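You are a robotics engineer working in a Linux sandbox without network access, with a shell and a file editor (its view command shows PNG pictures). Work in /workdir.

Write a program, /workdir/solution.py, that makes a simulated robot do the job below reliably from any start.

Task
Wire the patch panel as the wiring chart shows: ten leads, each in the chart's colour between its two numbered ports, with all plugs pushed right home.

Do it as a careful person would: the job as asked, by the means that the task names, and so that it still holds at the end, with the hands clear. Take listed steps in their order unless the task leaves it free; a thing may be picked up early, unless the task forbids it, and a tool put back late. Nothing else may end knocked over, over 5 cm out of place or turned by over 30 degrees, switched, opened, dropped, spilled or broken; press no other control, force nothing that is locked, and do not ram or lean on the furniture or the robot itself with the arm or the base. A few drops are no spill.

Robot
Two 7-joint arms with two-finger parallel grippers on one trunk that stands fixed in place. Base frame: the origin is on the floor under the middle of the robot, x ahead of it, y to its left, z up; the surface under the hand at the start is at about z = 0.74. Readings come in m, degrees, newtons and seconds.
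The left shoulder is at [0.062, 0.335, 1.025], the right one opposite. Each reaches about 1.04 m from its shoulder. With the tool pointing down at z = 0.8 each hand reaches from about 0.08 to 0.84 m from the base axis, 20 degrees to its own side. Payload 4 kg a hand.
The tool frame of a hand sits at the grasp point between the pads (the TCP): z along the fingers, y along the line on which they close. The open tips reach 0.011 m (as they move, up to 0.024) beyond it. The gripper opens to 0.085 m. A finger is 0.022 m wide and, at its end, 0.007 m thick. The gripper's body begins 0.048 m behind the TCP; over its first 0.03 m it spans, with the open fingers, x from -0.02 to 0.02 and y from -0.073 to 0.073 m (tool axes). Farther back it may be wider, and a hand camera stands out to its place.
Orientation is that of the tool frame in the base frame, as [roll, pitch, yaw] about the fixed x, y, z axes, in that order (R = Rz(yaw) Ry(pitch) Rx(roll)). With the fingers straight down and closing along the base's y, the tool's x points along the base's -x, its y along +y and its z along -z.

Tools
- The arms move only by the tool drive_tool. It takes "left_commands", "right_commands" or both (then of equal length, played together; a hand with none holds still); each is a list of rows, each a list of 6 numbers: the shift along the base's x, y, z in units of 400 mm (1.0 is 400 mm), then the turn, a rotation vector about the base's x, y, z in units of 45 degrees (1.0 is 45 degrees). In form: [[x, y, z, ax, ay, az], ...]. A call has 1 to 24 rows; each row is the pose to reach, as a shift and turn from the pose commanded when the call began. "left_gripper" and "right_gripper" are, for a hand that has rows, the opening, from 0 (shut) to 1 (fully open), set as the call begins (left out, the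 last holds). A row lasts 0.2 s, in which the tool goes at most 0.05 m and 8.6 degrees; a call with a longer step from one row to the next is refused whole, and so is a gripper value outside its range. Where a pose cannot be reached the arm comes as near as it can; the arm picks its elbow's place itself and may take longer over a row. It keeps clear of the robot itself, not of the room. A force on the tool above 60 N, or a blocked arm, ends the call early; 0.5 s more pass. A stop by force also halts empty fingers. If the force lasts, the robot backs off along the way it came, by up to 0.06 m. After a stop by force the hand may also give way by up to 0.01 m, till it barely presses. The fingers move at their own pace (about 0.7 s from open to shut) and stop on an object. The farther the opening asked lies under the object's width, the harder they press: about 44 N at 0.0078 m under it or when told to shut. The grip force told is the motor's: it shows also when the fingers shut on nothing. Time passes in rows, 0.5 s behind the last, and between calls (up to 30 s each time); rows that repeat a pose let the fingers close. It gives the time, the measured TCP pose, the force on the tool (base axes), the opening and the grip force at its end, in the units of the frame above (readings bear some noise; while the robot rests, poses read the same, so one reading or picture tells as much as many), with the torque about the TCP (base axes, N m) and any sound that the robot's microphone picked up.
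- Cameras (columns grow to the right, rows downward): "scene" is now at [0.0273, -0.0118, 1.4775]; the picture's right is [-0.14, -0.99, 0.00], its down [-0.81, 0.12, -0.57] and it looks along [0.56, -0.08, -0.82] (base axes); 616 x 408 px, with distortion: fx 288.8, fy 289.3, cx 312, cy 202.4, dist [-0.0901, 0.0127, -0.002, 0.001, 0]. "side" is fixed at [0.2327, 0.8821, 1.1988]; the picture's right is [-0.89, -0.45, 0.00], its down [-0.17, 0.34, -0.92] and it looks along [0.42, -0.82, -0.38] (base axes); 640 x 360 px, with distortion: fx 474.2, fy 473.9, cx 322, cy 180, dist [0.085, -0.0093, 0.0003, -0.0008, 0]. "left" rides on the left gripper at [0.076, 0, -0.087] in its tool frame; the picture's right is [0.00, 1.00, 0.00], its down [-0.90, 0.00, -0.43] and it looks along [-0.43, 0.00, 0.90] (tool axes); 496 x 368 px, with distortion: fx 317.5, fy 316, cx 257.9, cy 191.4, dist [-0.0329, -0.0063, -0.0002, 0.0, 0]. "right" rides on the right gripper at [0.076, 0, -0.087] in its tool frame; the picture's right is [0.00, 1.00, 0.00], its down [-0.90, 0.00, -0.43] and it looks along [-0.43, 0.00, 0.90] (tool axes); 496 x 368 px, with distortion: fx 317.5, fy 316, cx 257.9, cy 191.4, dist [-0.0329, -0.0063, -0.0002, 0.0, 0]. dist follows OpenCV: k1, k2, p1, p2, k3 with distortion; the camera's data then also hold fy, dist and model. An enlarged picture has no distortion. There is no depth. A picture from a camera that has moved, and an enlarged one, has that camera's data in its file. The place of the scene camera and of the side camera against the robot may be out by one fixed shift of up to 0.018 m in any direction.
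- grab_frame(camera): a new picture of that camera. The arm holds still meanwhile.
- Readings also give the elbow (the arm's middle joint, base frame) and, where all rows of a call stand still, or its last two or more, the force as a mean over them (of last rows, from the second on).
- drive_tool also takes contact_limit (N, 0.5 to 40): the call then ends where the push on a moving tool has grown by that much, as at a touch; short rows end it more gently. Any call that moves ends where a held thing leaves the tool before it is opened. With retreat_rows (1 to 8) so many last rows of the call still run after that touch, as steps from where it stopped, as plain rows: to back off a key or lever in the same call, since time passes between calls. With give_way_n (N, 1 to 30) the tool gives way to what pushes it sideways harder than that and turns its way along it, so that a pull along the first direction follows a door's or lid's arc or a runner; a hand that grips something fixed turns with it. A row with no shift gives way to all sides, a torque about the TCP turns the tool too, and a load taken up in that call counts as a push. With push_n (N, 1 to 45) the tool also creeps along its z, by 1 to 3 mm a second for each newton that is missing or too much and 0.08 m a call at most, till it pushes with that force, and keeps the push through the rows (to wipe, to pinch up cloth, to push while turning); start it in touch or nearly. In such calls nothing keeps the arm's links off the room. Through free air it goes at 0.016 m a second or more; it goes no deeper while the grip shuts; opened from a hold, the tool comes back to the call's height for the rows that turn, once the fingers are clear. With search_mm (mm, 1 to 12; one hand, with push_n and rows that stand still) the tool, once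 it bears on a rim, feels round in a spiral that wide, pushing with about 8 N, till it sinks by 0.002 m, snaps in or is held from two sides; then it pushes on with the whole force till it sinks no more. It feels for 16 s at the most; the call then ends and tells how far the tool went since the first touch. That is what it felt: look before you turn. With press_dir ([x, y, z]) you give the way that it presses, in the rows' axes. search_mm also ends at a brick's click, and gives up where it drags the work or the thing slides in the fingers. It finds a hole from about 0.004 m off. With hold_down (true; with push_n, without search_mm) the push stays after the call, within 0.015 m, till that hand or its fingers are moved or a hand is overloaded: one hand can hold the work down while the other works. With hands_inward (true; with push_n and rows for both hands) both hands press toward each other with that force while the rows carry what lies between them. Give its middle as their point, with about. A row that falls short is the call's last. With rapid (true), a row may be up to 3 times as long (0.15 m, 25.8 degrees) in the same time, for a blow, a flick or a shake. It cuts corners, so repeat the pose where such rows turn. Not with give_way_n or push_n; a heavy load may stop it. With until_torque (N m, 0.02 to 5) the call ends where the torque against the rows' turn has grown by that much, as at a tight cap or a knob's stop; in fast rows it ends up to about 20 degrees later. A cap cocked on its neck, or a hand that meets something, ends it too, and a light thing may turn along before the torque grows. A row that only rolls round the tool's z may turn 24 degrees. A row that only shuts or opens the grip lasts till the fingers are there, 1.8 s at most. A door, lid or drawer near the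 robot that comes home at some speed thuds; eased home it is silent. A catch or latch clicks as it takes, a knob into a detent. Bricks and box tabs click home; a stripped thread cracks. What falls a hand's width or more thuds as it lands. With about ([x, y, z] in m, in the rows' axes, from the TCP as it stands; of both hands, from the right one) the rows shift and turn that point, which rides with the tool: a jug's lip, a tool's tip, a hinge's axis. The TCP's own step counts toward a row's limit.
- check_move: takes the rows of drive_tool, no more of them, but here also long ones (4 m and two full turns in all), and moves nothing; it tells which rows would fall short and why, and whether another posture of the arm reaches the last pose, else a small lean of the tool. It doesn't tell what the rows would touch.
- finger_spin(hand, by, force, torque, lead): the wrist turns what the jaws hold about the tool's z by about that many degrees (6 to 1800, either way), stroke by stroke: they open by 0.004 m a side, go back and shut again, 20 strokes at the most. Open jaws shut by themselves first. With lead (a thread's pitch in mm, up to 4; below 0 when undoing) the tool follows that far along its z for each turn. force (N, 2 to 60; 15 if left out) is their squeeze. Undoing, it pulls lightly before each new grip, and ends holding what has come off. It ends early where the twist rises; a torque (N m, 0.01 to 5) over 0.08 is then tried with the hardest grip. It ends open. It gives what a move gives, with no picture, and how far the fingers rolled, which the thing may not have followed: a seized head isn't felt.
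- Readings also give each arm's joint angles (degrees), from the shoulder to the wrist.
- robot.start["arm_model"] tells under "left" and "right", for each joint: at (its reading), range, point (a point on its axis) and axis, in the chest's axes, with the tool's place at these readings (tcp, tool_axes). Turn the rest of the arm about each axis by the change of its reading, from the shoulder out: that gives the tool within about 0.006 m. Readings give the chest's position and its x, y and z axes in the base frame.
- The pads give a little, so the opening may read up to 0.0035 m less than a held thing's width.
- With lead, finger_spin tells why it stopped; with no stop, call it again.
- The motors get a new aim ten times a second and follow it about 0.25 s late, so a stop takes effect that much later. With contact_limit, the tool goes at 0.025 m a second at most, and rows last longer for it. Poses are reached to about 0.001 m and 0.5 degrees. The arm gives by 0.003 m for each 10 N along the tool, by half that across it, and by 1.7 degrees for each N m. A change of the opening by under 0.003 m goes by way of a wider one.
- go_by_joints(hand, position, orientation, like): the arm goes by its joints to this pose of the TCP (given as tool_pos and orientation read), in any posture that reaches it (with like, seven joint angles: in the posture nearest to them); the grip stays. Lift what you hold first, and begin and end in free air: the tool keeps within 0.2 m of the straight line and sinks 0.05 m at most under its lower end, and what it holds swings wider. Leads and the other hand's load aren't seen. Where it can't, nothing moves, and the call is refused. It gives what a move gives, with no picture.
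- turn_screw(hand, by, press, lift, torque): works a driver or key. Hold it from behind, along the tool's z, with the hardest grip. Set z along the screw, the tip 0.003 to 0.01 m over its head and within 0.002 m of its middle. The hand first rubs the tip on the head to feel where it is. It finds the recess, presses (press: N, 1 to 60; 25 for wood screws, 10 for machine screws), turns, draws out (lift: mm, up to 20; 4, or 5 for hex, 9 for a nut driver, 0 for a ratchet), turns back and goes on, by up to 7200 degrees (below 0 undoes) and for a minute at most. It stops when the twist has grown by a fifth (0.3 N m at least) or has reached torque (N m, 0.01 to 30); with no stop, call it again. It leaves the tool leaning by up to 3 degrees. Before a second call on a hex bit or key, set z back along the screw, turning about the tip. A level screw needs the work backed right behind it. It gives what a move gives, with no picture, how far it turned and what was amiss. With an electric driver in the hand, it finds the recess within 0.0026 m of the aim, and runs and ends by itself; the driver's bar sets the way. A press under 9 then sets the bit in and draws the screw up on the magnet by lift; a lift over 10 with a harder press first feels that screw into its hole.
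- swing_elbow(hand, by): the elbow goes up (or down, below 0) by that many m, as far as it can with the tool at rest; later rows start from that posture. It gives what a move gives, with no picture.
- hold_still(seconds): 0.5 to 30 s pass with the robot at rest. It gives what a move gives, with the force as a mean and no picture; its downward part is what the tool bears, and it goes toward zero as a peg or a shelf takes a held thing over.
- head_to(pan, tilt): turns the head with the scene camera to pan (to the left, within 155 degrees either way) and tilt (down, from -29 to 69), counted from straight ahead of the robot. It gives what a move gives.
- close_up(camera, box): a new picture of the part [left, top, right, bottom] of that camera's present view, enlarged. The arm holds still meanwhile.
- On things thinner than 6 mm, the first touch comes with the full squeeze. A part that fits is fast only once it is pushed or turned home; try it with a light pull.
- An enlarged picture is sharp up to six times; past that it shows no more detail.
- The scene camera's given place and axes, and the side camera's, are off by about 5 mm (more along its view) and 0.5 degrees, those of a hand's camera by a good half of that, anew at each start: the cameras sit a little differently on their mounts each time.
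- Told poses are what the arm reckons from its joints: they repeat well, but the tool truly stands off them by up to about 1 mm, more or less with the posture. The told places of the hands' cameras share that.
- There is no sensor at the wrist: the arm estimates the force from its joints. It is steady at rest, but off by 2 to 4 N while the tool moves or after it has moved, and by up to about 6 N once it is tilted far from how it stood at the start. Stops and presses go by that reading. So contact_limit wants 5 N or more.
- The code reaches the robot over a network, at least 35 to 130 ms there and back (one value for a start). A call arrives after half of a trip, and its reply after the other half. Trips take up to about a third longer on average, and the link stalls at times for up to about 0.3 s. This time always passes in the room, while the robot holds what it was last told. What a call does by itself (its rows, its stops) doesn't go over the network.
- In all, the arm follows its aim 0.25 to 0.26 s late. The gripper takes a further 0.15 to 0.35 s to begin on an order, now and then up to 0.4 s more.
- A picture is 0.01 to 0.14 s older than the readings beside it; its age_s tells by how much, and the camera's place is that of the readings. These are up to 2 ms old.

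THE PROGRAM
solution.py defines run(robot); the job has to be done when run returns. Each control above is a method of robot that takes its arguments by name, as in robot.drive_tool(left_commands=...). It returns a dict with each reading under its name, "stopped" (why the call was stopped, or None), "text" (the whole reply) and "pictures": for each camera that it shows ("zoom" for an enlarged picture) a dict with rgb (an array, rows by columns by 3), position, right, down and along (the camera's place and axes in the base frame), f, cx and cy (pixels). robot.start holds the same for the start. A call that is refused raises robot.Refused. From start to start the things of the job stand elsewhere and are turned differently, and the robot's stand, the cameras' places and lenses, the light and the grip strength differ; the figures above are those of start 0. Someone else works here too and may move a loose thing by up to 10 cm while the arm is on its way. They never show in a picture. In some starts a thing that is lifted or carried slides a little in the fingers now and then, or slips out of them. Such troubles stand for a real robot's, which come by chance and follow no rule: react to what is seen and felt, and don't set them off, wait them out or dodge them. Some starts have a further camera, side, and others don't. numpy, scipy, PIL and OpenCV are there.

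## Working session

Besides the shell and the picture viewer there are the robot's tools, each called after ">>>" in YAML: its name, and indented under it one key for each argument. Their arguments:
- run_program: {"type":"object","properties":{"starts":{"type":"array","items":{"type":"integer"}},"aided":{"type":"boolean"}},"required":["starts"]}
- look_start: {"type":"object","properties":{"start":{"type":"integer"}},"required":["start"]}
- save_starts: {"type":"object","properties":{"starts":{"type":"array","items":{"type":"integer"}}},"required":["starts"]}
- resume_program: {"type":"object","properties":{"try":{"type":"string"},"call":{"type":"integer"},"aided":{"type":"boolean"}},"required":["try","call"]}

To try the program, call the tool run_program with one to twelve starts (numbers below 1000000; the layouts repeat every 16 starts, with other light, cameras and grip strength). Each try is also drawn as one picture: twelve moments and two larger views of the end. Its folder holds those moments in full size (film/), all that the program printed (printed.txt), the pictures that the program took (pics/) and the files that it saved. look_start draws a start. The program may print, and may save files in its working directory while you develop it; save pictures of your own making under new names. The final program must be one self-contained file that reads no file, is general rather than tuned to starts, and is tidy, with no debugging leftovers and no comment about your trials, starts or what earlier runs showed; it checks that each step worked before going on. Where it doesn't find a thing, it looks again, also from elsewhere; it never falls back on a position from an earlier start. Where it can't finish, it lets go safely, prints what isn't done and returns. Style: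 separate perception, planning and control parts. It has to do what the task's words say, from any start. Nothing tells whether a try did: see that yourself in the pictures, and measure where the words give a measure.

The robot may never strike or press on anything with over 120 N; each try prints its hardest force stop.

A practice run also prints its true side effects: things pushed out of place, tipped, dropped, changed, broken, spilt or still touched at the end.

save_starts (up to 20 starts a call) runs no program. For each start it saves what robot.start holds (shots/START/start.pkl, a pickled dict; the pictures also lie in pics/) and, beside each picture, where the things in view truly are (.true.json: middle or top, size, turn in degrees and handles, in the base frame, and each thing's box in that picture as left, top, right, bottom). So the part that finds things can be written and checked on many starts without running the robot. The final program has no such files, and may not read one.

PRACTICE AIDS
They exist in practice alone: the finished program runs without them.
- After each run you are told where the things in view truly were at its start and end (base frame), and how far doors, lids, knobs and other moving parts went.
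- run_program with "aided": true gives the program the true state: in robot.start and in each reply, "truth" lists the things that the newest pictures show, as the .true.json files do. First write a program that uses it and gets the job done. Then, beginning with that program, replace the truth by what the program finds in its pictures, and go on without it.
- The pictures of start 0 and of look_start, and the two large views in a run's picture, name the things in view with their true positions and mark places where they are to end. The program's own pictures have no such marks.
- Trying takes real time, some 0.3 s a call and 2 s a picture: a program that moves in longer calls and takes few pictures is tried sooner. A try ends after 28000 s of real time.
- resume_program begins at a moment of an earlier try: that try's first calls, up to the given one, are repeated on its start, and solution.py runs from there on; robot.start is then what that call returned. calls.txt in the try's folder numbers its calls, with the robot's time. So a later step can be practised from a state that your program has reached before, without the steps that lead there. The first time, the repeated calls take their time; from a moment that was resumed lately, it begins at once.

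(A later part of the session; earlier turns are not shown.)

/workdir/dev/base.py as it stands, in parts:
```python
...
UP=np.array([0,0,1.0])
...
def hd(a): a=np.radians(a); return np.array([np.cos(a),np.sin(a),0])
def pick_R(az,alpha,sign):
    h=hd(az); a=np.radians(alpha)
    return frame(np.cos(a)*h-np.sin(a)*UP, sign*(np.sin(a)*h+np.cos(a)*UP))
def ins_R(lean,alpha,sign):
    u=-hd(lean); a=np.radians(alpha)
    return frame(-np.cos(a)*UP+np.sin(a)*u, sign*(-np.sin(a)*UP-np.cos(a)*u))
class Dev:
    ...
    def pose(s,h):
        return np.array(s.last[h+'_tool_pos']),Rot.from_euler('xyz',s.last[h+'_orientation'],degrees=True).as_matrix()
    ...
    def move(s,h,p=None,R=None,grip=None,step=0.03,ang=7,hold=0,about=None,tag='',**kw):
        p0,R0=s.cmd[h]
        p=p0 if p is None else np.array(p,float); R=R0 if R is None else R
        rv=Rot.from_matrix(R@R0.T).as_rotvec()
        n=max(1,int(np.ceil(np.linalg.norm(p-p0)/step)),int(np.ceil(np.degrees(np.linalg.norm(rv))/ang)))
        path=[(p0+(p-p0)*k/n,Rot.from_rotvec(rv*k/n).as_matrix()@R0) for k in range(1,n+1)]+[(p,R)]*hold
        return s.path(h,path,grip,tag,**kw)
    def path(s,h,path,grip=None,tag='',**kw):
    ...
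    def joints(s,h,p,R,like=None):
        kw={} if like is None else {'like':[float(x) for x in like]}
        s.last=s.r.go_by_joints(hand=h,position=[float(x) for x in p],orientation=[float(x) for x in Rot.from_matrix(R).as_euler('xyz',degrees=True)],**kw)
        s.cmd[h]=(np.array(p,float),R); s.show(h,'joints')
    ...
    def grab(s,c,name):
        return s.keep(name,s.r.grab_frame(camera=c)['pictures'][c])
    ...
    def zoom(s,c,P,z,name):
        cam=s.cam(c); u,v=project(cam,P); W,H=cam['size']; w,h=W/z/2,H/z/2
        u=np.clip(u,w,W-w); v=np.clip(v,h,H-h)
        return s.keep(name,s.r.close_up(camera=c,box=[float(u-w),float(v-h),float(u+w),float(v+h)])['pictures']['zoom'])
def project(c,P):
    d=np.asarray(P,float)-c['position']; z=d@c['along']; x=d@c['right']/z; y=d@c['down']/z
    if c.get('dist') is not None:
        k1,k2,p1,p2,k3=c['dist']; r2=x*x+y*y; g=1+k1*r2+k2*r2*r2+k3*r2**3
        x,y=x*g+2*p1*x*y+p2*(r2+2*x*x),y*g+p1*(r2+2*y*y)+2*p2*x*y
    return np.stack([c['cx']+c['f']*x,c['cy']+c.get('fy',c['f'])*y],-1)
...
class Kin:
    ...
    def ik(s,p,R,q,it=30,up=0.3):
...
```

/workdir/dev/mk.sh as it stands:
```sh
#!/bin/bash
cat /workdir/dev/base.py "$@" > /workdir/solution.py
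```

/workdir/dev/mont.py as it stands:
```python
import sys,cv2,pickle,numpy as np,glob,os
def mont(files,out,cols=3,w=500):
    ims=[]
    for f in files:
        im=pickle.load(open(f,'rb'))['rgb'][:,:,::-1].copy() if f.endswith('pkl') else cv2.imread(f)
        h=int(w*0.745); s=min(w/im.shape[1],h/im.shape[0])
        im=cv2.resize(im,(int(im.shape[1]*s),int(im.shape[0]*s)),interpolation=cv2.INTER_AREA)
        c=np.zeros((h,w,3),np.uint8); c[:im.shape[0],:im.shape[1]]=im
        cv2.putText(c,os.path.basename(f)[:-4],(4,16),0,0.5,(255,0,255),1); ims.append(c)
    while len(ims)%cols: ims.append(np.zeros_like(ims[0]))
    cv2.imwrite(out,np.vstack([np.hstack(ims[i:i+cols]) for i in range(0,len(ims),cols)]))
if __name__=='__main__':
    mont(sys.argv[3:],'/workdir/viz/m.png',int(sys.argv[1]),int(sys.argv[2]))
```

View /workdir/viz/m.png

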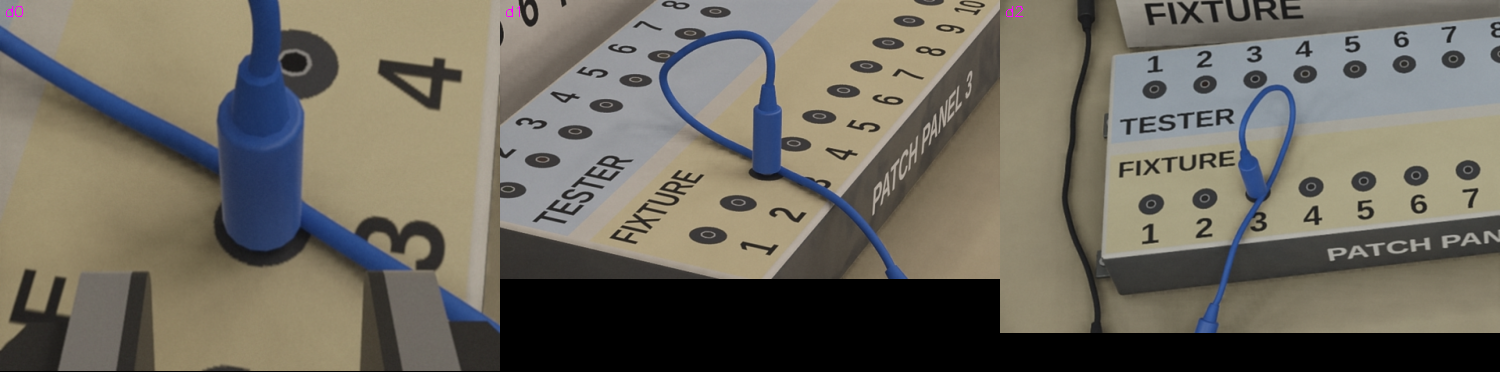

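```bash
cd /workdir/dev; cat > e5.py <<'E'
def tilted(lean,al,tail,tilt):
    return Rot.from_rotvec(np.cross(UP,hd(tail))*np.radians(tilt)).as_matrix()@ins_R(lean,al,-1)
def run(robot):
    d=Dev(robot); h='left'
    R=ins_R(95,60,-1)
    tipT=ins_R(100,60,-1).T@np.array([0.0036,-0.0206,-0.038])
    def go(P,R,**k): return d.move(h,np.array(P)-R@tipT,R,**k)
    S=np.array([0.6238,0.1251,0.7855])
    go([0.45,0.30,0.98],tilted(150,60,-30,65))
    go([0.42,0.22,1.02],tilted(100,60,-90,45))
    go([0.46,0.15,1.02],tilted(95,60,-165,35),hold=2)
    d.zoom('scene',[0.42,0.15,0.9],2.5,'f0')
    go([0.49,0.14,0.95],tilted(95,60,-175,30))
    d.zoom('side',[0.45,0.13,0.85],2,'f1')
    go([0.58,0.13,0.86],tilted(95,60,-180,15))
    go(S+UP*0.02,R)
    go(S+UP*0.004,R,hold=1)
    d.zoom('side',[0.5,0.1,0.8],2.5,'f2')
    d.zoom('scene',[0.52,0.13,0.8],4,'f3')
    p,_=d.pose(h)
    d.zoom(h,p+R[:,2]*0.025,3,'f4')
    go(S-UP*0.03,R,contact_limit=25,step=0.004,tag='ins')
    d.move(h,hold=2,tag='rest')
    d.move(h,push_n=30,hold=6,press_dir=[0,0,-1],tag='push')
    d.move(h,grip=0.25,tag='open')
    d.move(h,d.cmd[h][0]-R[:,2]*0.05+UP*0.02,tag='back')
    d.move(h,d.cmd[h][0]+[-0.05,0.05,0.1],tag='back')
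    d.move(h,[0.39,0.14,0.86],pick_R(180,75,-1),grip=0.4)
    d.zoom(h,[0.41,0.13,0.75],1.5,'f5')
    d.zoom('side',[0.5,0.1,0.8],2.5,'f6')
    r=robot.grab_frame(camera='scene'); print([ (t['centre'],t['foot_top_z'],t['tilt'],t['yaw']) for t in r['truth'] if t['name']=='blue plug'])
E
./mk.sh e5.py
```

```text
(no output)
```

>>> resume_program:
  try: "004_start0"
  call: 12
  aided: true

```text
start 0: the program ran to its end; ended at 46 s after 24 calls; force stops 0; side effects: none; picture: runs/007_start0/film.png
truly, at the start (base frame, m): red patch lead middle [0.598, -0.266, 0.743]; red plug middle [0.744, -0.276, 0.746], turned -97.0 degrees; red plug middle [0.454, -0.24, 0.746], turned -97.0 degrees; blue patch lead middle [0.638, 0.359, 0.743]; blue plug middle [0.781, 0.387, 0.746], turned -76.0 degrees; blue plug middle [0.498, 0.316, 0.746], turned -76.0 degrees; yellow patch lead middle [0.577, -0.495, 0.743]; yellow plug middle [0.723, -0.488, 0.746], turned -91.0 degrees; yellow plug middle [0.431, -0.485, 0.746], turned -91.0 degrees; black patch lead middle [0.597, 0.213, 0.743]; black plug middle [0.743, 0.215, 0.746], turned -86.0 degrees; black plug middle [0.452, 0.194, 0.746], turned -86.0 degrees; green patch lead middle [0.542, -0.364, 0.744]; green plug middle [0.662, -0.299, 0.746], turned -47.0 degrees; green plug middle [0.403, -0.351, 0.746], turned -103.0 degrees; red patch lead middle [0.649, 0.433, 0.743]
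truly, at the end (base frame, m): red patch lead middle [0.598, -0.266, 0.743]; red plug middle [0.744, -0.276, 0.746], turned -97.0 degrees; red plug middle [0.454, -0.24, 0.746], turned -97.0 degrees; blue patch lead middle [0.572, 0.059, 0.813]; blue plug middle [0.463, 0.065, 0.757], turned 93.0 degrees; blue plug middle [0.623, 0.124, 0.797], turned -170.0 degrees; yellow patch lead middle [0.577, -0.495, 0.743]; yellow plug middle [0.723, -0.488, 0.746], turned -91.0 degrees; yellow plug middle [0.431, -0.485, 0.746], turned -91.0 degrees; black patch lead middle [0.597, 0.213, 0.743]; black plug middle [0.743, 0.215, 0.746], turned -86.0 degrees; black plug middle [0.452, 0.194, 0.746], turned -86.0 degrees; green patch lead middle [0.542, -0.364, 0.744]; green plug middle [0.662, -0.299, 0.746], turned -47.0 degrees; green plug middle [0.403, -0.351, 0.746], turned -103.0 degrees; red patch lead middle [0.649, 0.433, 0.743]
8, 87.9, 8.8, 77.4, 15.5] stop None
 t 21.4 left [0.4165, 0.208, 1.0619] [-172.7, -15.2, -84.8] F [-1.1, -1.6, 1.0] w 0.0121 43.7 q [-20.4, 2.7, -29.7, 103.8, -12.8, 63.4, 79.4] stop None
 t 24.1 left [0.4369, 0.1652, 1.0538] [-131.6, -41.3, -123.7] F [-2.2, -2.6, 0.6] w 0.0121 44.2 q [-42.9, 10.2, -29.7, 129.0, -72.9, 56.7, 170.3] stop None
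 t 25.8 left [0.4692, 0.1589, 0.9833] [-130.4, -48.5, -126.2] F [-3.4, -3.9, -1.0] w 0.0121 44.3 q [-56.1, 41.1, -57.1, 127.3, -69.4, 31.6, 176.2] stop None
 t 28.4 left [0.5685, 0.1509, 0.8976] [-150.9, -57.7, -110.0] F [-3.4, -3.9, -0.4] w 0.0121 43.8 q [-39.0, 56.5, -44.8, 104.3, -48.6, 35.9, 146.8] stop None
 t 29.6 left [0.6215, 0.1458, 0.8442] [-179.4, -59.8, -85.7] F [-2.2, -3.7, 0.4] w 0.0121 43.7 q [-26.7, 63.1, -32.6, 84.7, -41.8, 50.3, 125.7] stop None
 t 31.3 left [0.6225, 0.1459, 0.8279] [179.9, -59.6, -85.0] F [-3.1, -3.7, 0.3] w 0.0121 44.3 q [-26.4, 64.9, -32.4, 84.1, -41.5, 49.6, 126.3] stop None
ins t 34.3 left [0.622, 0.1447, 0.8089] [-179.6, -60.5, -86.0] F [-2.9, -4.9, 2.2] w 0.0121 43.9 q [-26.7, 67.9, -32.9, 83.2, -40.9, 49.2, 128.3] stop stopped in row 9 (left hand): the force on the tool changed by as much as was asked; the commanded pose now lies on the row's line, as far along as the tool got
     {'heard': 'snap', 'stopped in row 9 (left hand)': "the force on the tool changed by as much as was asked; the commanded pose now lies on the row's line, as far along as the tool got"}
rest t 35.5 left [0.6218, 0.1444, 0.809] [-179.6, -60.1, -85.5] F [-3.9, -5.2, 1.7] w 0.0121 44.2 q [-26.7, 67.5, -32.9, 83.8, -41.1, 48.5, 128.2] stop None
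push t 37.5 left [0.622, 0.1449, 0.8084] [-179.3, -61.5, -86.2] F [-10.6, 0.7, 29.5] w 0.0121 43.8 q [-27.2, 68.7, -33.5, 82.9, -41.0, 49.5, 128.9] stop None
open t 39.6 left [0.622, 0.145, 0.8084] [-179.6, -61.6, -86.1] F [-2.3, -5.2, -1.5] w 0.0216 0.0 q [-27.3, 68.8, -33.6, 82.8, -40.7, 49.7, 128.7] stop None
back t 40.8 left [0.6184, 0.1896, 0.8339] [-179.5, -59.9, -85.4] F [-2.3, -3.6, -0.4] w 0.0216 0.1 q [-30.9, 64.5, -32.3, 83.5, -38.8, 53.5, 126.5] stop None
back t 42.3 left [0.5683, 0.2391, 0.934] [-179.5, -59.8, -85.3] F [-1.7, -4.3, -0.6] w 0.0216 0.0 q [-40.0, 51.2, -34.3, 90.7, -38.0, 61.4, 123.1] stop None
 t 46.1 left [0.39, 0.1391, 0.8612] [-179.8, 15.1, 0.2] F [0.8, -2.0, 0.7] w 0.0337 0.1 q [38.3, 33.4, 19.9, 102.0, -18.0, 62.0, -9.6] stop None
[([0.463, 0.065, 0.757], [0.734, 0.78], 50, 93.0), ([0.623, 0.124, 0.797], [0.771, 0.823], 1, -170.0)]
```

```bash
cd /workdir; r=$(ls -d runs/* | tail -1); cut -c1-190 $r/printed.txt | head -8; python3 dev/mont.py 4 480 $r/f*.pkl
```

```text
 t 18.9 left [0.4721, 0.287, 1.0157] [-180.0, 5.2, -30.1] F [0.5, -2.4, 0.9] w 0.0121 43.9 q [-6.6, 21.0, -19.8, 87.9, 8.8, 77.4, 15.5] stop None
 t 21.4 left [0.4165, 0.208, 1.0619] [-172.7, -15.2, -84.8] F [-1.1, -1.6, 1.0] w 0.0121 43.7 q [-20.4, 2.7, -29.7, 103.8, -12.8, 63.4, 79.4] stop None
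 t 24.1 left [0.4369, 0.1652, 1.0538] [-131.6, -41.3, -123.7] F [-2.2, -2.6, 0.6] w 0.0121 44.2 q [-42.9, 10.2, -29.7, 129.0, -72.9, 56.7, 170.3] stop None
 t 25.8 left [0.4692, 0.1589, 0.9833] [-130.4, -48.5, -126.2] F [-3.4, -3.9, -1.0] w 0.0121 44.3 q [-56.1, 41.1, -57.1, 127.3, -69.4, 31.6, 176.2] stop None
 t 28.4 left [0.5685, 0.1509, 0.8976] [-150.9, -57.7, -110.0] F [-3.4, -3.9, -0.4] w 0.0121 43.8 q [-39.0, 56.5, -44.8, 104.3, -48.6, 35.9, 146.8] stop None
 t 29.6 left [0.6215, 0.1458, 0.8442] [-179.4, -59.8, -85.7] F [-2.2, -3.7, 0.4] w 0.0121 43.7 q [-26.7, 63.1, -32.6, 84.7, -41.8, 50.3, 125.7] stop None
 t 31.3 left [0.6225, 0.1459, 0.8279] [179.9, -59.6, -85.0] F [-3.1, -3.7, 0.3] w 0.0121 44.3 q [-26.4, 64.9, -32.4, 84.1, -41.5, 49.6, 126.3] stop None
ins t 34.3 left [0.622, 0.1447, 0.8089] [-179.6, -60.5, -86.0] F [-2.9, -4.9, 2.2] w 0.0121 43.9 q [-26.7, 67.9, -32.9, 83.2, -40.9, 49.2, 128.3] stop stopped in row 9 (left hand): the force
```

View /workdir/viz/m.png

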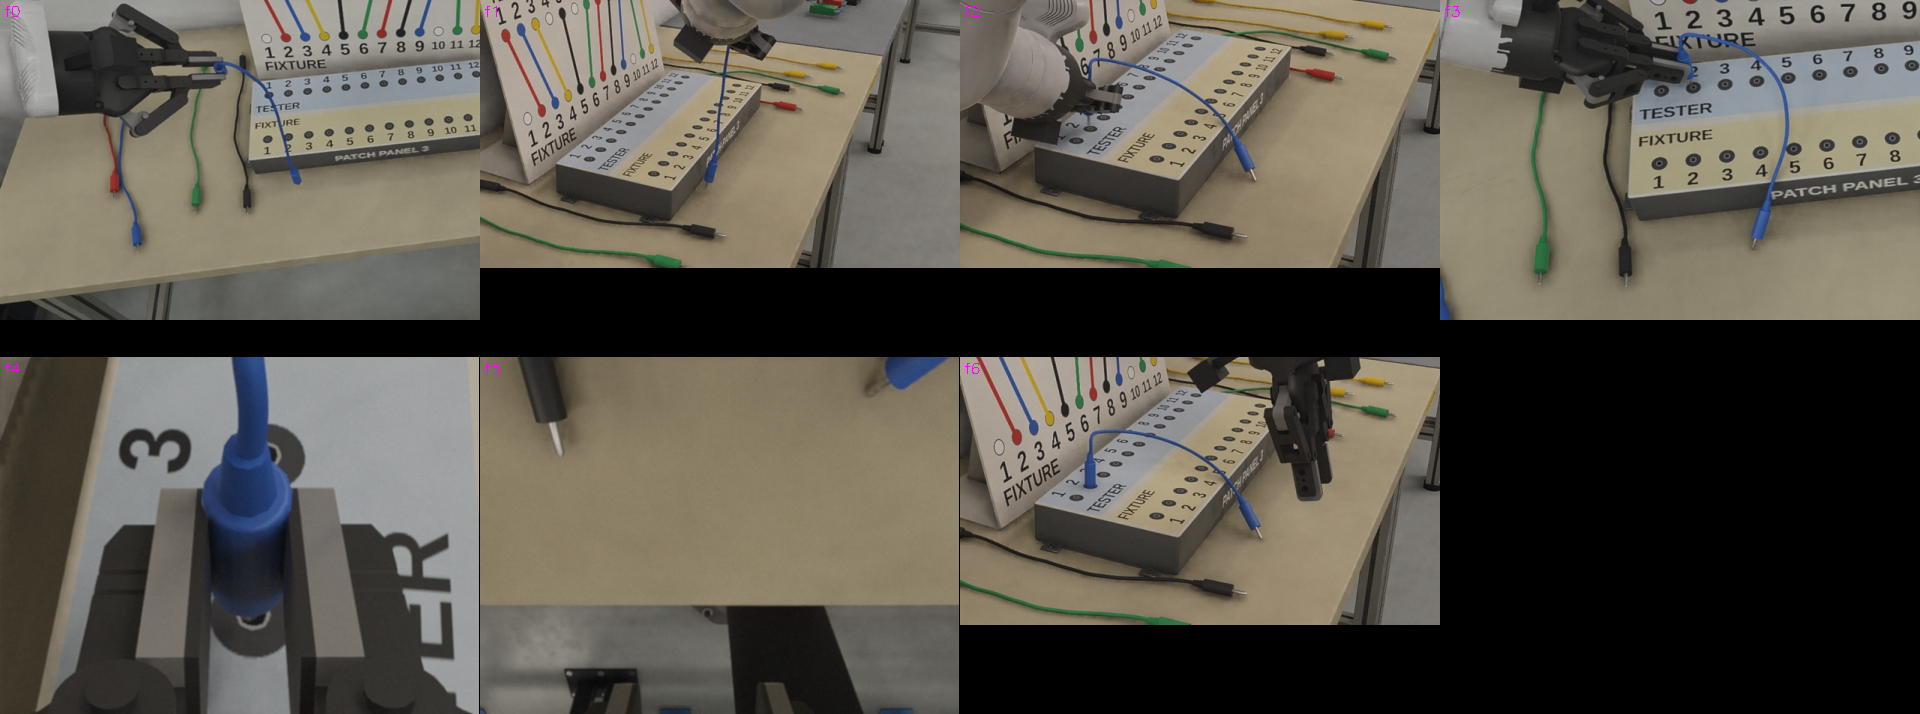

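```bash
cd /workdir/dev; cat > e6.py <<'E'
def tilted(lean,al,tail,tilt):
    return Rot.from_rotvec(np.cross(UP,hd(tail))*np.radians(tilt)).as_matrix()@ins_R(lean,al,-1)
def run(robot):
    d=Dev(robot); h='left'
    R=ins_R(95,60,-1)
    tipT=ins_R(100,60,-1).T@np.array([0.0036,-0.0206,-0.038])
    def go(P,R,**k): return d.move(h,np.array(P)-R@tipT,R,**k)
    S=np.array([0.6238,0.1251,0.7855])
    go([0.45,0.30,0.98],tilted(150,60,-30,65))
    go([0.42,0.24,1.0],tilted(90,60,-110,50))
    go([0.43,0.22,0.97],tilted(80,60,-170,35),hold=2)
    d.zoom('scene',[0.42,0.15,0.9],2.5,'f0')
    go([0.47,0.21,0.90],tilted(80,60,-175,30))
    d.zoom('scene',[0.45,0.13,0.85],2.5,'f1')
    go([0.57,0.17,0.84],tilted(90,60,-180,15))
    go(S+UP*0.02,R)
    go(S+UP*0.004,R,hold=1)
    d.zoom('scene',[0.52,0.13,0.8],4,'f3')
    go(S-UP*0.03,R,contact_limit=25,step=0.004,tag='ins')
    d.move(h,grip=0.25,tag='open')
    d.move(h,d.cmd[h][0]-R[:,2]*0.05+UP*0.02,tag='back')
    d.move(h,d.cmd[h][0]+[-0.05,0.05,0.1],tag='back')
    d.move(h,[0.43,0.14,0.88],pick_R(180,100,-1),grip=0.4)
    d.zoom(h,[0.46,0.13,0.75],1.5,'f5')
    d.zoom('side',[0.5,0.1,0.8],2.5,'f6')
    r=robot.grab_frame(camera='scene'); print([ (t['centre'],t['foot_top_z'],t['tilt'],t['yaw']) for t in r['truth'] if t['name']=='blue plug'])
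E
./mk.sh e6.py
```

```text
(no output)
```

>>> resume_program:
  try: "004_start0"
  call: 12
  aided: true

```text
start 0: the program ran to its end; ended at 42 s after 20 calls; force stops 0; side effects: none; picture: runs/008_start0/film.png
truly, at the start (base frame, m): red patch lead middle [0.598, -0.266, 0.743]; red plug middle [0.744, -0.276, 0.746], turned -97.0 degrees; red plug middle [0.454, -0.24, 0.746], turned -97.0 degrees; blue patch lead middle [0.638, 0.359, 0.743]; blue plug middle [0.781, 0.387, 0.746], turned -76.0 degrees; blue plug middle [0.498, 0.316, 0.746], turned -76.0 degrees; yellow patch lead middle [0.577, -0.495, 0.743]; yellow plug middle [0.723, -0.488, 0.746], turned -91.0 degrees; yellow plug middle [0.431, -0.485, 0.746], turned -91.0 degrees; black patch lead middle [0.597, 0.213, 0.743]; black plug middle [0.743, 0.215, 0.746], turned -86.0 degrees; black plug middle [0.452, 0.194, 0.746], turned -86.0 degrees; green patch lead middle [0.542, -0.364, 0.744]; green plug middle [0.662, -0.299, 0.746], turned -47.0 degrees; green plug middle [0.403, -0.351, 0.746], turned -103.0 degrees; red patch lead middle [0.649, 0.433, 0.743]
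truly, at the end (base frame, m): red patch lead middle [0.598, -0.266, 0.743]; red plug middle [0.744, -0.276, 0.746], turned -97.0 degrees; red plug middle [0.454, -0.24, 0.746], turned -97.0 degrees; blue patch lead middle [0.546, 0.099, 0.806]; blue plug middle [0.426, 0.137, 0.752], turned 85.0 degrees; blue plug middle [0.623, 0.124, 0.797], turned -170.0 degrees; yellow patch lead middle [0.577, -0.495, 0.743]; yellow plug middle [0.723, -0.488, 0.746], turned -91.0 degrees; yellow plug middle [0.431, -0.485, 0.746], turned -91.0 degrees; black patch lead middle [0.597, 0.213, 0.743]; black plug middle [0.743, 0.215, 0.746], turned -86.0 degrees; black plug middle [0.452, 0.194, 0.746], turned -86.0 degrees; green patch lead middle [0.542, -0.364, 0.744]; green plug middle [0.662, -0.299, 0.746], turned -47.0 degrees; green plug middle [0.403, -0.351, 0.746], turned -103.0 degrees; red patch lead middle [0.649, 0.433, 0.743]
 t 18.9 left [0.4721, 0.287, 1.0157] [-180.0, 5.2, -30.1] F [0.5, -2.4, 0.9] w 0.0121 43.9 q [-6.6, 21.0, -19.8, 87.9, 8.8, 77.4, 15.5] stop None
 t 21.7 left [0.4082, 0.2269, 1.0404] [-164.4, -11.3, -100.1] F [-3.4, -1.8, 0.5] w 0.0121 43.7 q [-21.8, -1.5, -27.0, 112.4, -15.8, 55.1, 100.8] stop None
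 t 24.1 left [0.4111, 0.2363, 1.0059] [-137.1, -37.6, -133.3] F [-1.6, -2.9, 0.4] w 0.0121 44.2 q [-49.2, 20.1, -27.3, 121.6, -51.3, 63.7, 174.2] stop None
 t 25.7 left [0.4541, 0.2284, 0.9353] [-138.4, -43.0, -133.4] F [-3.7, -4.5, -1.4] w 0.0121 44.3 q [-45.1, 37.4, -30.2, 116.4, -49.3, 54.2, 173.2] stop None
 t 27.4 left [0.5606, 0.1899, 0.877] [-151.9, -56.7, -113.9] F [-3.3, -4.4, 0.1] w 0.0121 43.8 q [-35.8, 55.1, -32.4, 99.7, -48.6, 49.2, 151.5] stop None
 t 29.3 left [0.6223, 0.1463, 0.8445] [-179.6, -59.7, -85.5] F [-1.2, -3.6, 1.3] w 0.0121 43.8 q [-23.4, 61.2, -26.3, 84.6, -47.8, 53.6, 129.3] stop None
 t 30.5 left [0.6217, 0.146, 0.8275] [-179.6, -59.7, -85.4] F [-1.4, -4.2, 0.5] w 0.0121 44.3 q [-23.4, 63.1, -26.4, 84.5, -47.8, 52.5, 130.7] stop None
ins t 33.0 left [0.6217, 0.1449, 0.8086] [-179.0, -61.0, -86.5] F [-7.6, -2.0, 23.8] w 0.0121 43.4 q [-23.5, 66.1, -26.1, 83.4, -48.7, 52.8, 133.7] stop None
     {'heard': 'snap'}
open t 35.4 left [0.6217, 0.1447, 0.8081] [-179.7, -59.9, -85.4] F [-2.0, -3.2, -1.9] w 0.0216 0.0 q [-23.1, 65.4, -25.9, 84.0, -48.6, 51.8, 132.8] stop None
back t 36.6 left [0.6185, 0.189, 0.8384] [-179.5, -59.9, -85.5] F [-2.2, -4.0, -1.0] w 0.0216 0.0 q [-27.1, 62.0, -24.9, 83.5, -45.9, 57.4, 130.7] stop None
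back t 38.2 left [0.5684, 0.2392, 0.9394] [-179.4, -59.8, -85.5] F [-1.1, -3.9, -1.2] w 0.0216 0.0 q [-34.7, 48.1, -24.7, 90.7, -44.9, 66.2, 127.8] stop None
 t 42.0 left [0.4303, 0.1401, 0.8813] [180.0, -10.1, 0.2] F [1.0, -3.2, 0.0] w 0.0337 0.2 q [66.4, 26.7, 48.4, 116.8, -26.1, 37.9, -3.2] stop None
[([0.426, 0.137, 0.752], [0.734, 0.77], 65, 85.0), ([0.623, 0.124, 0.797], [0.771, 0.823], 0, -170.0)]
```

```bash
cd /workdir; r=$(ls -d runs/* | tail -1); cut -c1-190 $r/printed.txt | head -4; python3 dev/mont.py 3 480 $r/f*.pkl
```

```text
 t 18.9 left [0.4721, 0.287, 1.0157] [-180.0, 5.2, -30.1] F [0.5, -2.4, 0.9] w 0.0121 43.9 q [-6.6, 21.0, -19.8, 87.9, 8.8, 77.4, 15.5] stop None
 t 21.7 left [0.4082, 0.2269, 1.0404] [-164.4, -11.3, -100.1] F [-3.4, -1.8, 0.5] w 0.0121 43.7 q [-21.8, -1.5, -27.0, 112.4, -15.8, 55.1, 100.8] stop None
 t 24.1 left [0.4111, 0.2363, 1.0059] [-137.1, -37.6, -133.3] F [-1.6, -2.9, 0.4] w 0.0121 44.2 q [-49.2, 20.1, -27.3, 121.6, -51.3, 63.7, 174.2] stop None
 t 25.7 left [0.4541, 0.2284, 0.9353] [-138.4, -43.0, -133.4] F [-3.7, -4.5, -1.4] w 0.0121 44.3 q [-45.1, 37.4, -30.2, 116.4, -49.3, 54.2, 173.2] stop None
```

View /workdir/viz/m.png

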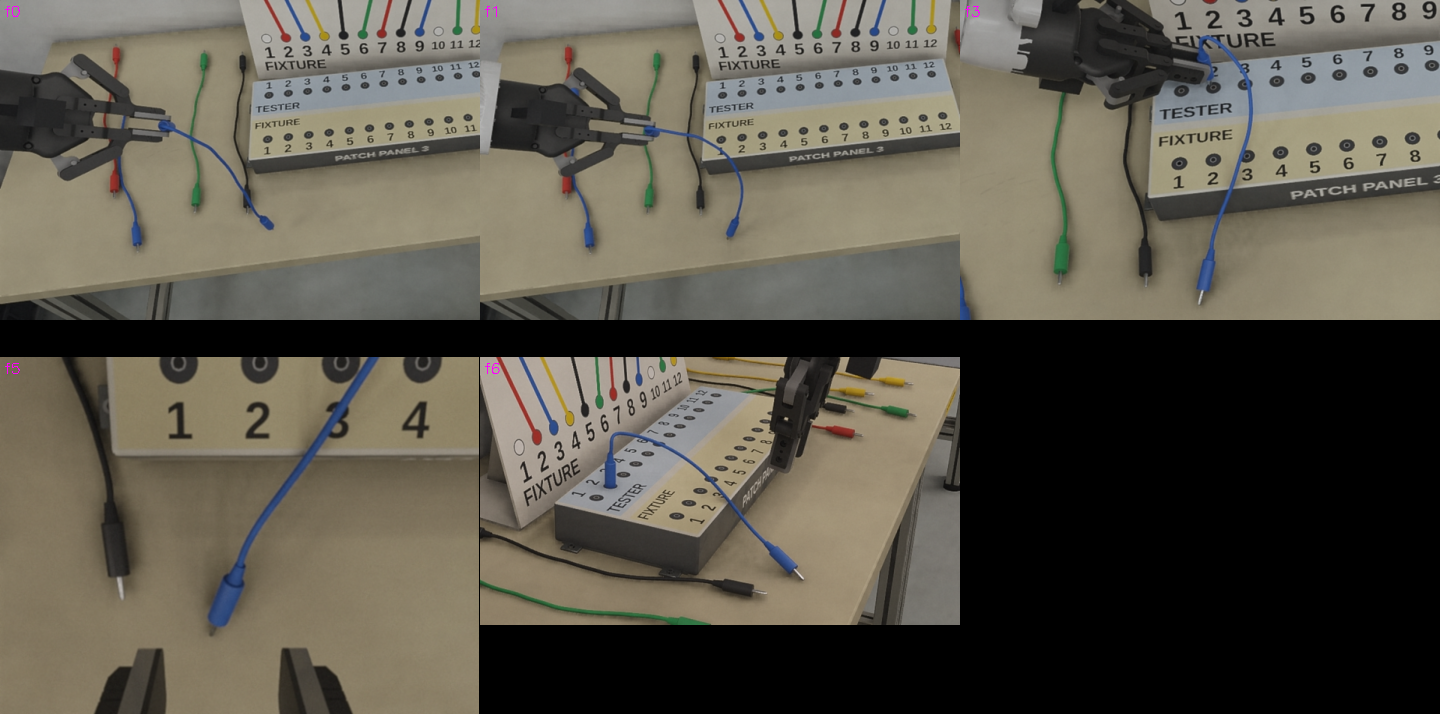

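```bash
cd /workdir/dev; tail -1 ../runs/008_start0/calls.txt; cat > e7.py <<'E'
def run(robot):
    d=Dev(robot); h='left'
    al=60; a=np.radians(al)
    c=np.array([0.426,0.137,0.752]); pitch=25; az=175
    ax=hd(az)*np.cos(np.radians(pitch))-UP*np.sin(np.radians(pitch))
    R=pick_R(az,al+pitch,-1)
    axT=np.array([-np.sin(a),0,np.cos(a)]); nT=np.array([np.cos(a),0,np.sin(a)])
    print(R@axT,ax)
    faceT=axT*0.0245+nT*0.018
    p=c+ax*0.012-R@faceT
    d.move(h,p+UP*0.03,R,grip=0.35)
    d.move(h,p,hold=1)
    d.zoom(h,c,3,'g0')
    d.move(h,grip=0,tag='shut')
    tipT=faceT+axT*0.014
    def go(P,R,**k): return d.move(h,np.array(P)-R@tipT,R,**k)
    S=np.array([0.5338,0.0929,0.7855])
    go([0.43,0.137,0.80],pick_R(170,70,-1))
    go([0.48,0.12,0.82],ins_R(125,60,-1))
    d.zoom('scene',[0.52,0.13,0.8],4,'g1')
    R=ins_R(100,60,-1)
    go(S+UP*0.02,R)
    go(S+UP*0.004,R,hold=1)
    d.zoom('scene',[0.52,0.13,0.8],4,'g2')
    p,_=d.pose(h)
    d.zoom(h,p+R[:,2]*0.025,3,'g3')
    go(S-UP*0.035,R,contact_limit=25,step=0.004,tag='ins')
    d.move(h,grip=0.25,tag='open')
    d.move(h,d.cmd[h][0]-R[:,2]*0.05+UP*0.02,tag='back')
    d.move(h,[0.4,0.25,1.0],tag='back')
    d.zoom('scene',[0.56,0.1,0.83],5,'g4')
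    d.zoom('side',[0.55,0.1,0.83],3,'g5')
    r=robot.grab_frame(camera='scene'); print([ (t['centre'],t['foot_top_z'],t['tilt'],t['yaw']) for t in r['truth'] if t['name']=='blue plug'])
E
./mk.sh e7.py
```

```text
32 42.4 s grab_frame
```

>>> resume_program:
  try: "008_start0"
  call: 32
  aided: true

```text
start 0: the program ran to its end; ended at 63 s after 20 calls; force stops 0; side effects: none; picture: runs/009_start0/film.png
truly, at the start (base frame, m): red patch lead middle [0.598, -0.266, 0.743]; red plug middle [0.744, -0.276, 0.746], turned -97.0 degrees; red plug middle [0.454, -0.24, 0.746], turned -97.0 degrees; blue patch lead middle [0.638, 0.359, 0.743]; blue plug middle [0.781, 0.387, 0.746], turned -76.0 degrees; blue plug middle [0.498, 0.316, 0.746], turned -76.0 degrees; yellow patch lead middle [0.577, -0.495, 0.743]; yellow plug middle [0.723, -0.488, 0.746], turned -91.0 degrees; yellow plug middle [0.431, -0.485, 0.746], turned -91.0 degrees; black patch lead middle [0.597, 0.213, 0.743]; black plug middle [0.743, 0.215, 0.746], turned -86.0 degrees; black plug middle [0.452, 0.194, 0.746], turned -86.0 degrees; green patch lead middle [0.542, -0.364, 0.744]; green plug middle [0.662, -0.299, 0.746], turned -47.0 degrees; green plug middle [0.403, -0.351, 0.746], turned -103.0 degrees; red patch lead middle [0.649, 0.433, 0.743]
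truly, at the end (base frame, m): red patch lead middle [0.598, -0.266, 0.743]; red plug middle [0.744, -0.276, 0.746], turned -97.0 degrees; red plug middle [0.454, -0.24, 0.746], turned -97.0 degrees; blue patch lead middle [0.585, 0.073, 0.857]; blue plug middle [0.533, 0.092, 0.797], turned 25.0 degrees; blue plug middle [0.623, 0.124, 0.797], turned -170.0 degrees; yellow patch lead middle [0.577, -0.495, 0.743]; yellow plug middle [0.723, -0.488, 0.746], turned -91.0 degrees; yellow plug middle [0.431, -0.485, 0.746], turned -91.0 degrees; black patch lead middle [0.597, 0.213, 0.743]; black plug middle [0.743, 0.215, 0.746], turned -86.0 degrees; black plug middle [0.452, 0.194, 0.746], turned -86.0 degrees; green patch lead middle [0.542, -0.364, 0.744]; green plug middle [0.662, -0.299, 0.746], turned -47.0 degrees; green plug middle [0.403, -0.351, 0.746], turned -103.0 degrees; red patch lead middle [0.649, 0.433, 0.743]
[-0.9029  0.079  -0.4226] [-0.9029  0.079  -0.4226]
 t 44.1 left [0.43, 0.1365, 0.8029] [179.7, 5.1, -5.0] F [-0.5, -1.6, 2.5] w 0.0297 0.1 q [49.4, 40.5, 35.4, 106.9, -32.6, 48.4, 9.0] stop None
 t 45.3 left [0.4299, 0.1368, 0.7732] [179.7, 5.1, -4.9] F [0.1, -1.7, 0.0] w 0.0297 0.1 q [48.5, 44.0, 34.2, 107.9, -36.3, 44.9, 12.1] stop None
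shut t 46.8 left [0.4298, 0.1368, 0.7732] [179.7, 5.1, -4.9] F [-0.2, -1.8, 0.5] w 0.0121 43.7 q [48.5, 43.9, 34.2, 107.9, -36.3, 44.8, 12.1] stop None
 t 48.0 left [0.4638, 0.1311, 0.8238] [179.9, 20.1, -9.7] F [1.2, -2.7, 0.0] w 0.0121 44.3 q [41.4, 50.3, 33.8, 82.8, -27.6, 76.3, 8.5] stop None
 t 52.2 left [0.4701, 0.1344, 0.8586] [179.5, -59.9, -54.7] F [-2.0, -1.9, 1.1] w 0.0121 44.0 q [-50.0, 77.5, -71.5, 140.7, -16.7, -32.3, 97.3] stop None
 t 54.0 left [0.5306, 0.1108, 0.8438] [179.9, -60.0, -80.1] F [-0.2, -2.2, 1.0] w 0.0121 43.9 q [-42.2, 71.1, -60.0, 109.1, -15.7, 18.6, 106.6] stop None
 t 55.0 left [0.5301, 0.1105, 0.8273] [179.9, -60.0, -79.9] F [-3.4, -4.4, 0.3] w 0.0121 43.9 q [-42.0, 73.4, -59.4, 109.1, -14.7, 17.2, 107.5] stop None
ins t 57.6 left [0.5303, 0.1092, 0.8108] [-179.8, -60.9, -80.5] F [-2.5, -7.4, 1.1] w 0.0121 44.6 q [-42.2, 76.6, -59.1, 108.4, -13.0, 16.8, 108.8] stop stopped in row 9 (left hand): the force on the tool changed by as much as was asked; the commanded pose now lies on the row's line, as far along as the tool got
     {'heard': 'snap', 'stopped in row 9 (left hand)': "the force on the tool changed by as much as was asked; the commanded pose now lies on the row's line, as far along as the tool got"}
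open t 58.8 left [0.5309, 0.1104, 0.8104] [179.8, -59.8, -79.7] F [-1.1, -4.4, -0.7] w 0.0211 0.1 q [-41.7, 75.5, -58.7, 108.8, -13.4, 16.1, 107.9] stop None
back t 60.0 left [0.5225, 0.1529, 0.8558] [179.9, -59.8, -79.7] F [-2.0, -4.3, 0.3] w 0.0211 0.0 q [-48.1, 69.0, -60.4, 109.9, -13.6, 23.5, 105.8] stop None
back t 62.3 left [0.3998, 0.2509, 0.9996] [179.9, -59.8, -79.7] F [-1.7, -4.2, -1.1] w 0.0211 0.0 q [-79.6, 49.1, -75.6, 120.3, -17.9, 45.8, 103.2] stop None
[([0.533, 0.092, 0.797], [0.771, 0.823], 1, 25.0), ([0.623, 0.124, 0.797], [0.771, 0.823], 0, -170.0)]
```

```bash
cd /workdir; r=$(ls -d runs/* | tail -1); python3 dev/mont.py 3 480 $r/g*.pkl
```

```text
(no output)
```

View /workdir/viz/m.png

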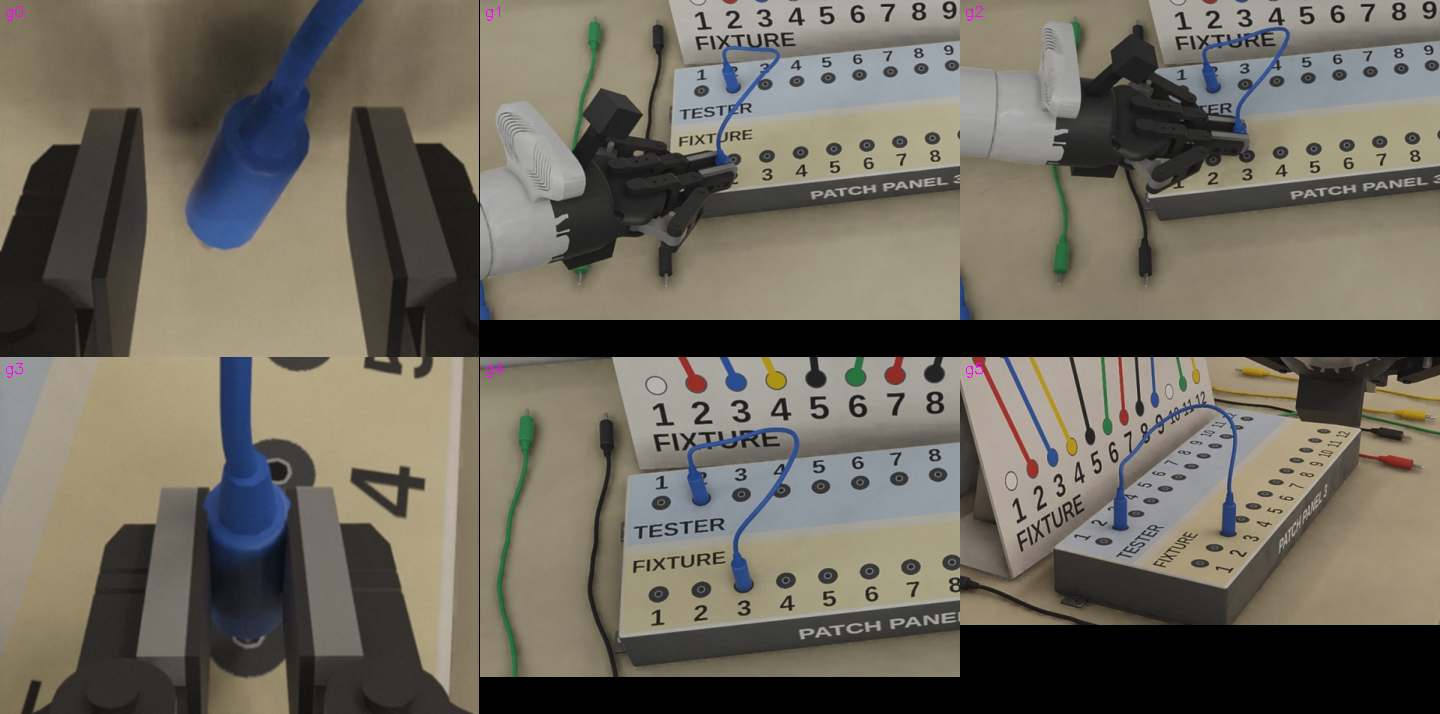

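```bash
cd /workdir/dev; cat > e8.py <<'E'
import os,json
YC=None
def run(robot):
    d=Dev(robot)
    print(os.getcwd(), os.path.exists('/workdir/dev/base.py'), os.listdir('.'))
    K={h:Kin(robot.start,h) for h in('left','right')}
    def jt(h,p,R):
        q,e=K[h].ik(np.array(p),R,np.array([0,25,0,75,0,80,0.]),80,1.0); d.joints(h,p,R,like=q)
    for h,s in(('left',1),('right',-1)):
        jt(h,[0.40,0.5*s,1.08],pick_R(180,115,-1))
    robot.head_to(pan=5,tilt=50)
    c=d.grab('scene','s0')
    xs=np.arange(0.8,0.3,-0.002); ys=np.arange(0.55,-0.45,-0.002)
    X,Y=np.meshgrid(xs,ys,indexing='ij'); uv=project(c,np.stack([X,Y,0*X+0.785],-1)).astype(np.float32)
    g=cv2.remap(c['rgb'].astype(np.float32).mean(2),uv[...,0],uv[...,1],cv2.INTER_LINEAR)
    T=np.ones((45+15,176+17),np.float32)
    for r in(7,52):
        for i in range(12): cv2.circle(T,(8+16*i,r),3,0,-1)
    m=cv2.matchTemplate(g,cv2.GaussianBlur(T,(0,0),1),cv2.TM_CCOEFF_NORMED); _,v,_,(j,i)=cv2.minMaxLoc(m)
    xc=xs[i+7]-0.045; yc=ys[j+8]-0.176; print('panel',v,xc,yc)
    d.zoom('scene',[xc+0.16,yc,0.88],2.8,'s1')
    d.zoom('scene',[xc,yc,0.785],3.2,'s2')
    for h,s in(('left',1),('right',-1)):
        d.move(h,[xc-0.16,yc+0.36*s,1.07],pick_R(180,115,-1),hold=1,step=0.04); d.zoom(h,[0.5,0,0.74],1,h+'_ov')
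        d.move(h,[xc-0.10,yc+0.07*s,0.92],pick_R(180,115,-1),hold=1,step=0.04); d.zoom(h,[0.5,0,0.74],1,h+'_c0')
        d.move(h,[xc-0.02,yc+0.09*s,0.87],pick_R(s*95,105,-1),hold=1,step=0.04); d.zoom(h,[0.5,0,0.74],1,h+'_c1')
        d.move(h,[xc-0.01,yc+0.13*s,0.87],pick_R(s*95,150,-1),hold=1,step=0.04); d.zoom(h,[0.5,0,0.74],1,h+'_c2')
        d.move(h,[xc-0.16,yc+0.36*s,1.07],pick_R(180*s,115,-1),step=0.04)
E
./mk.sh e8.py
```

```text
(no output)
```

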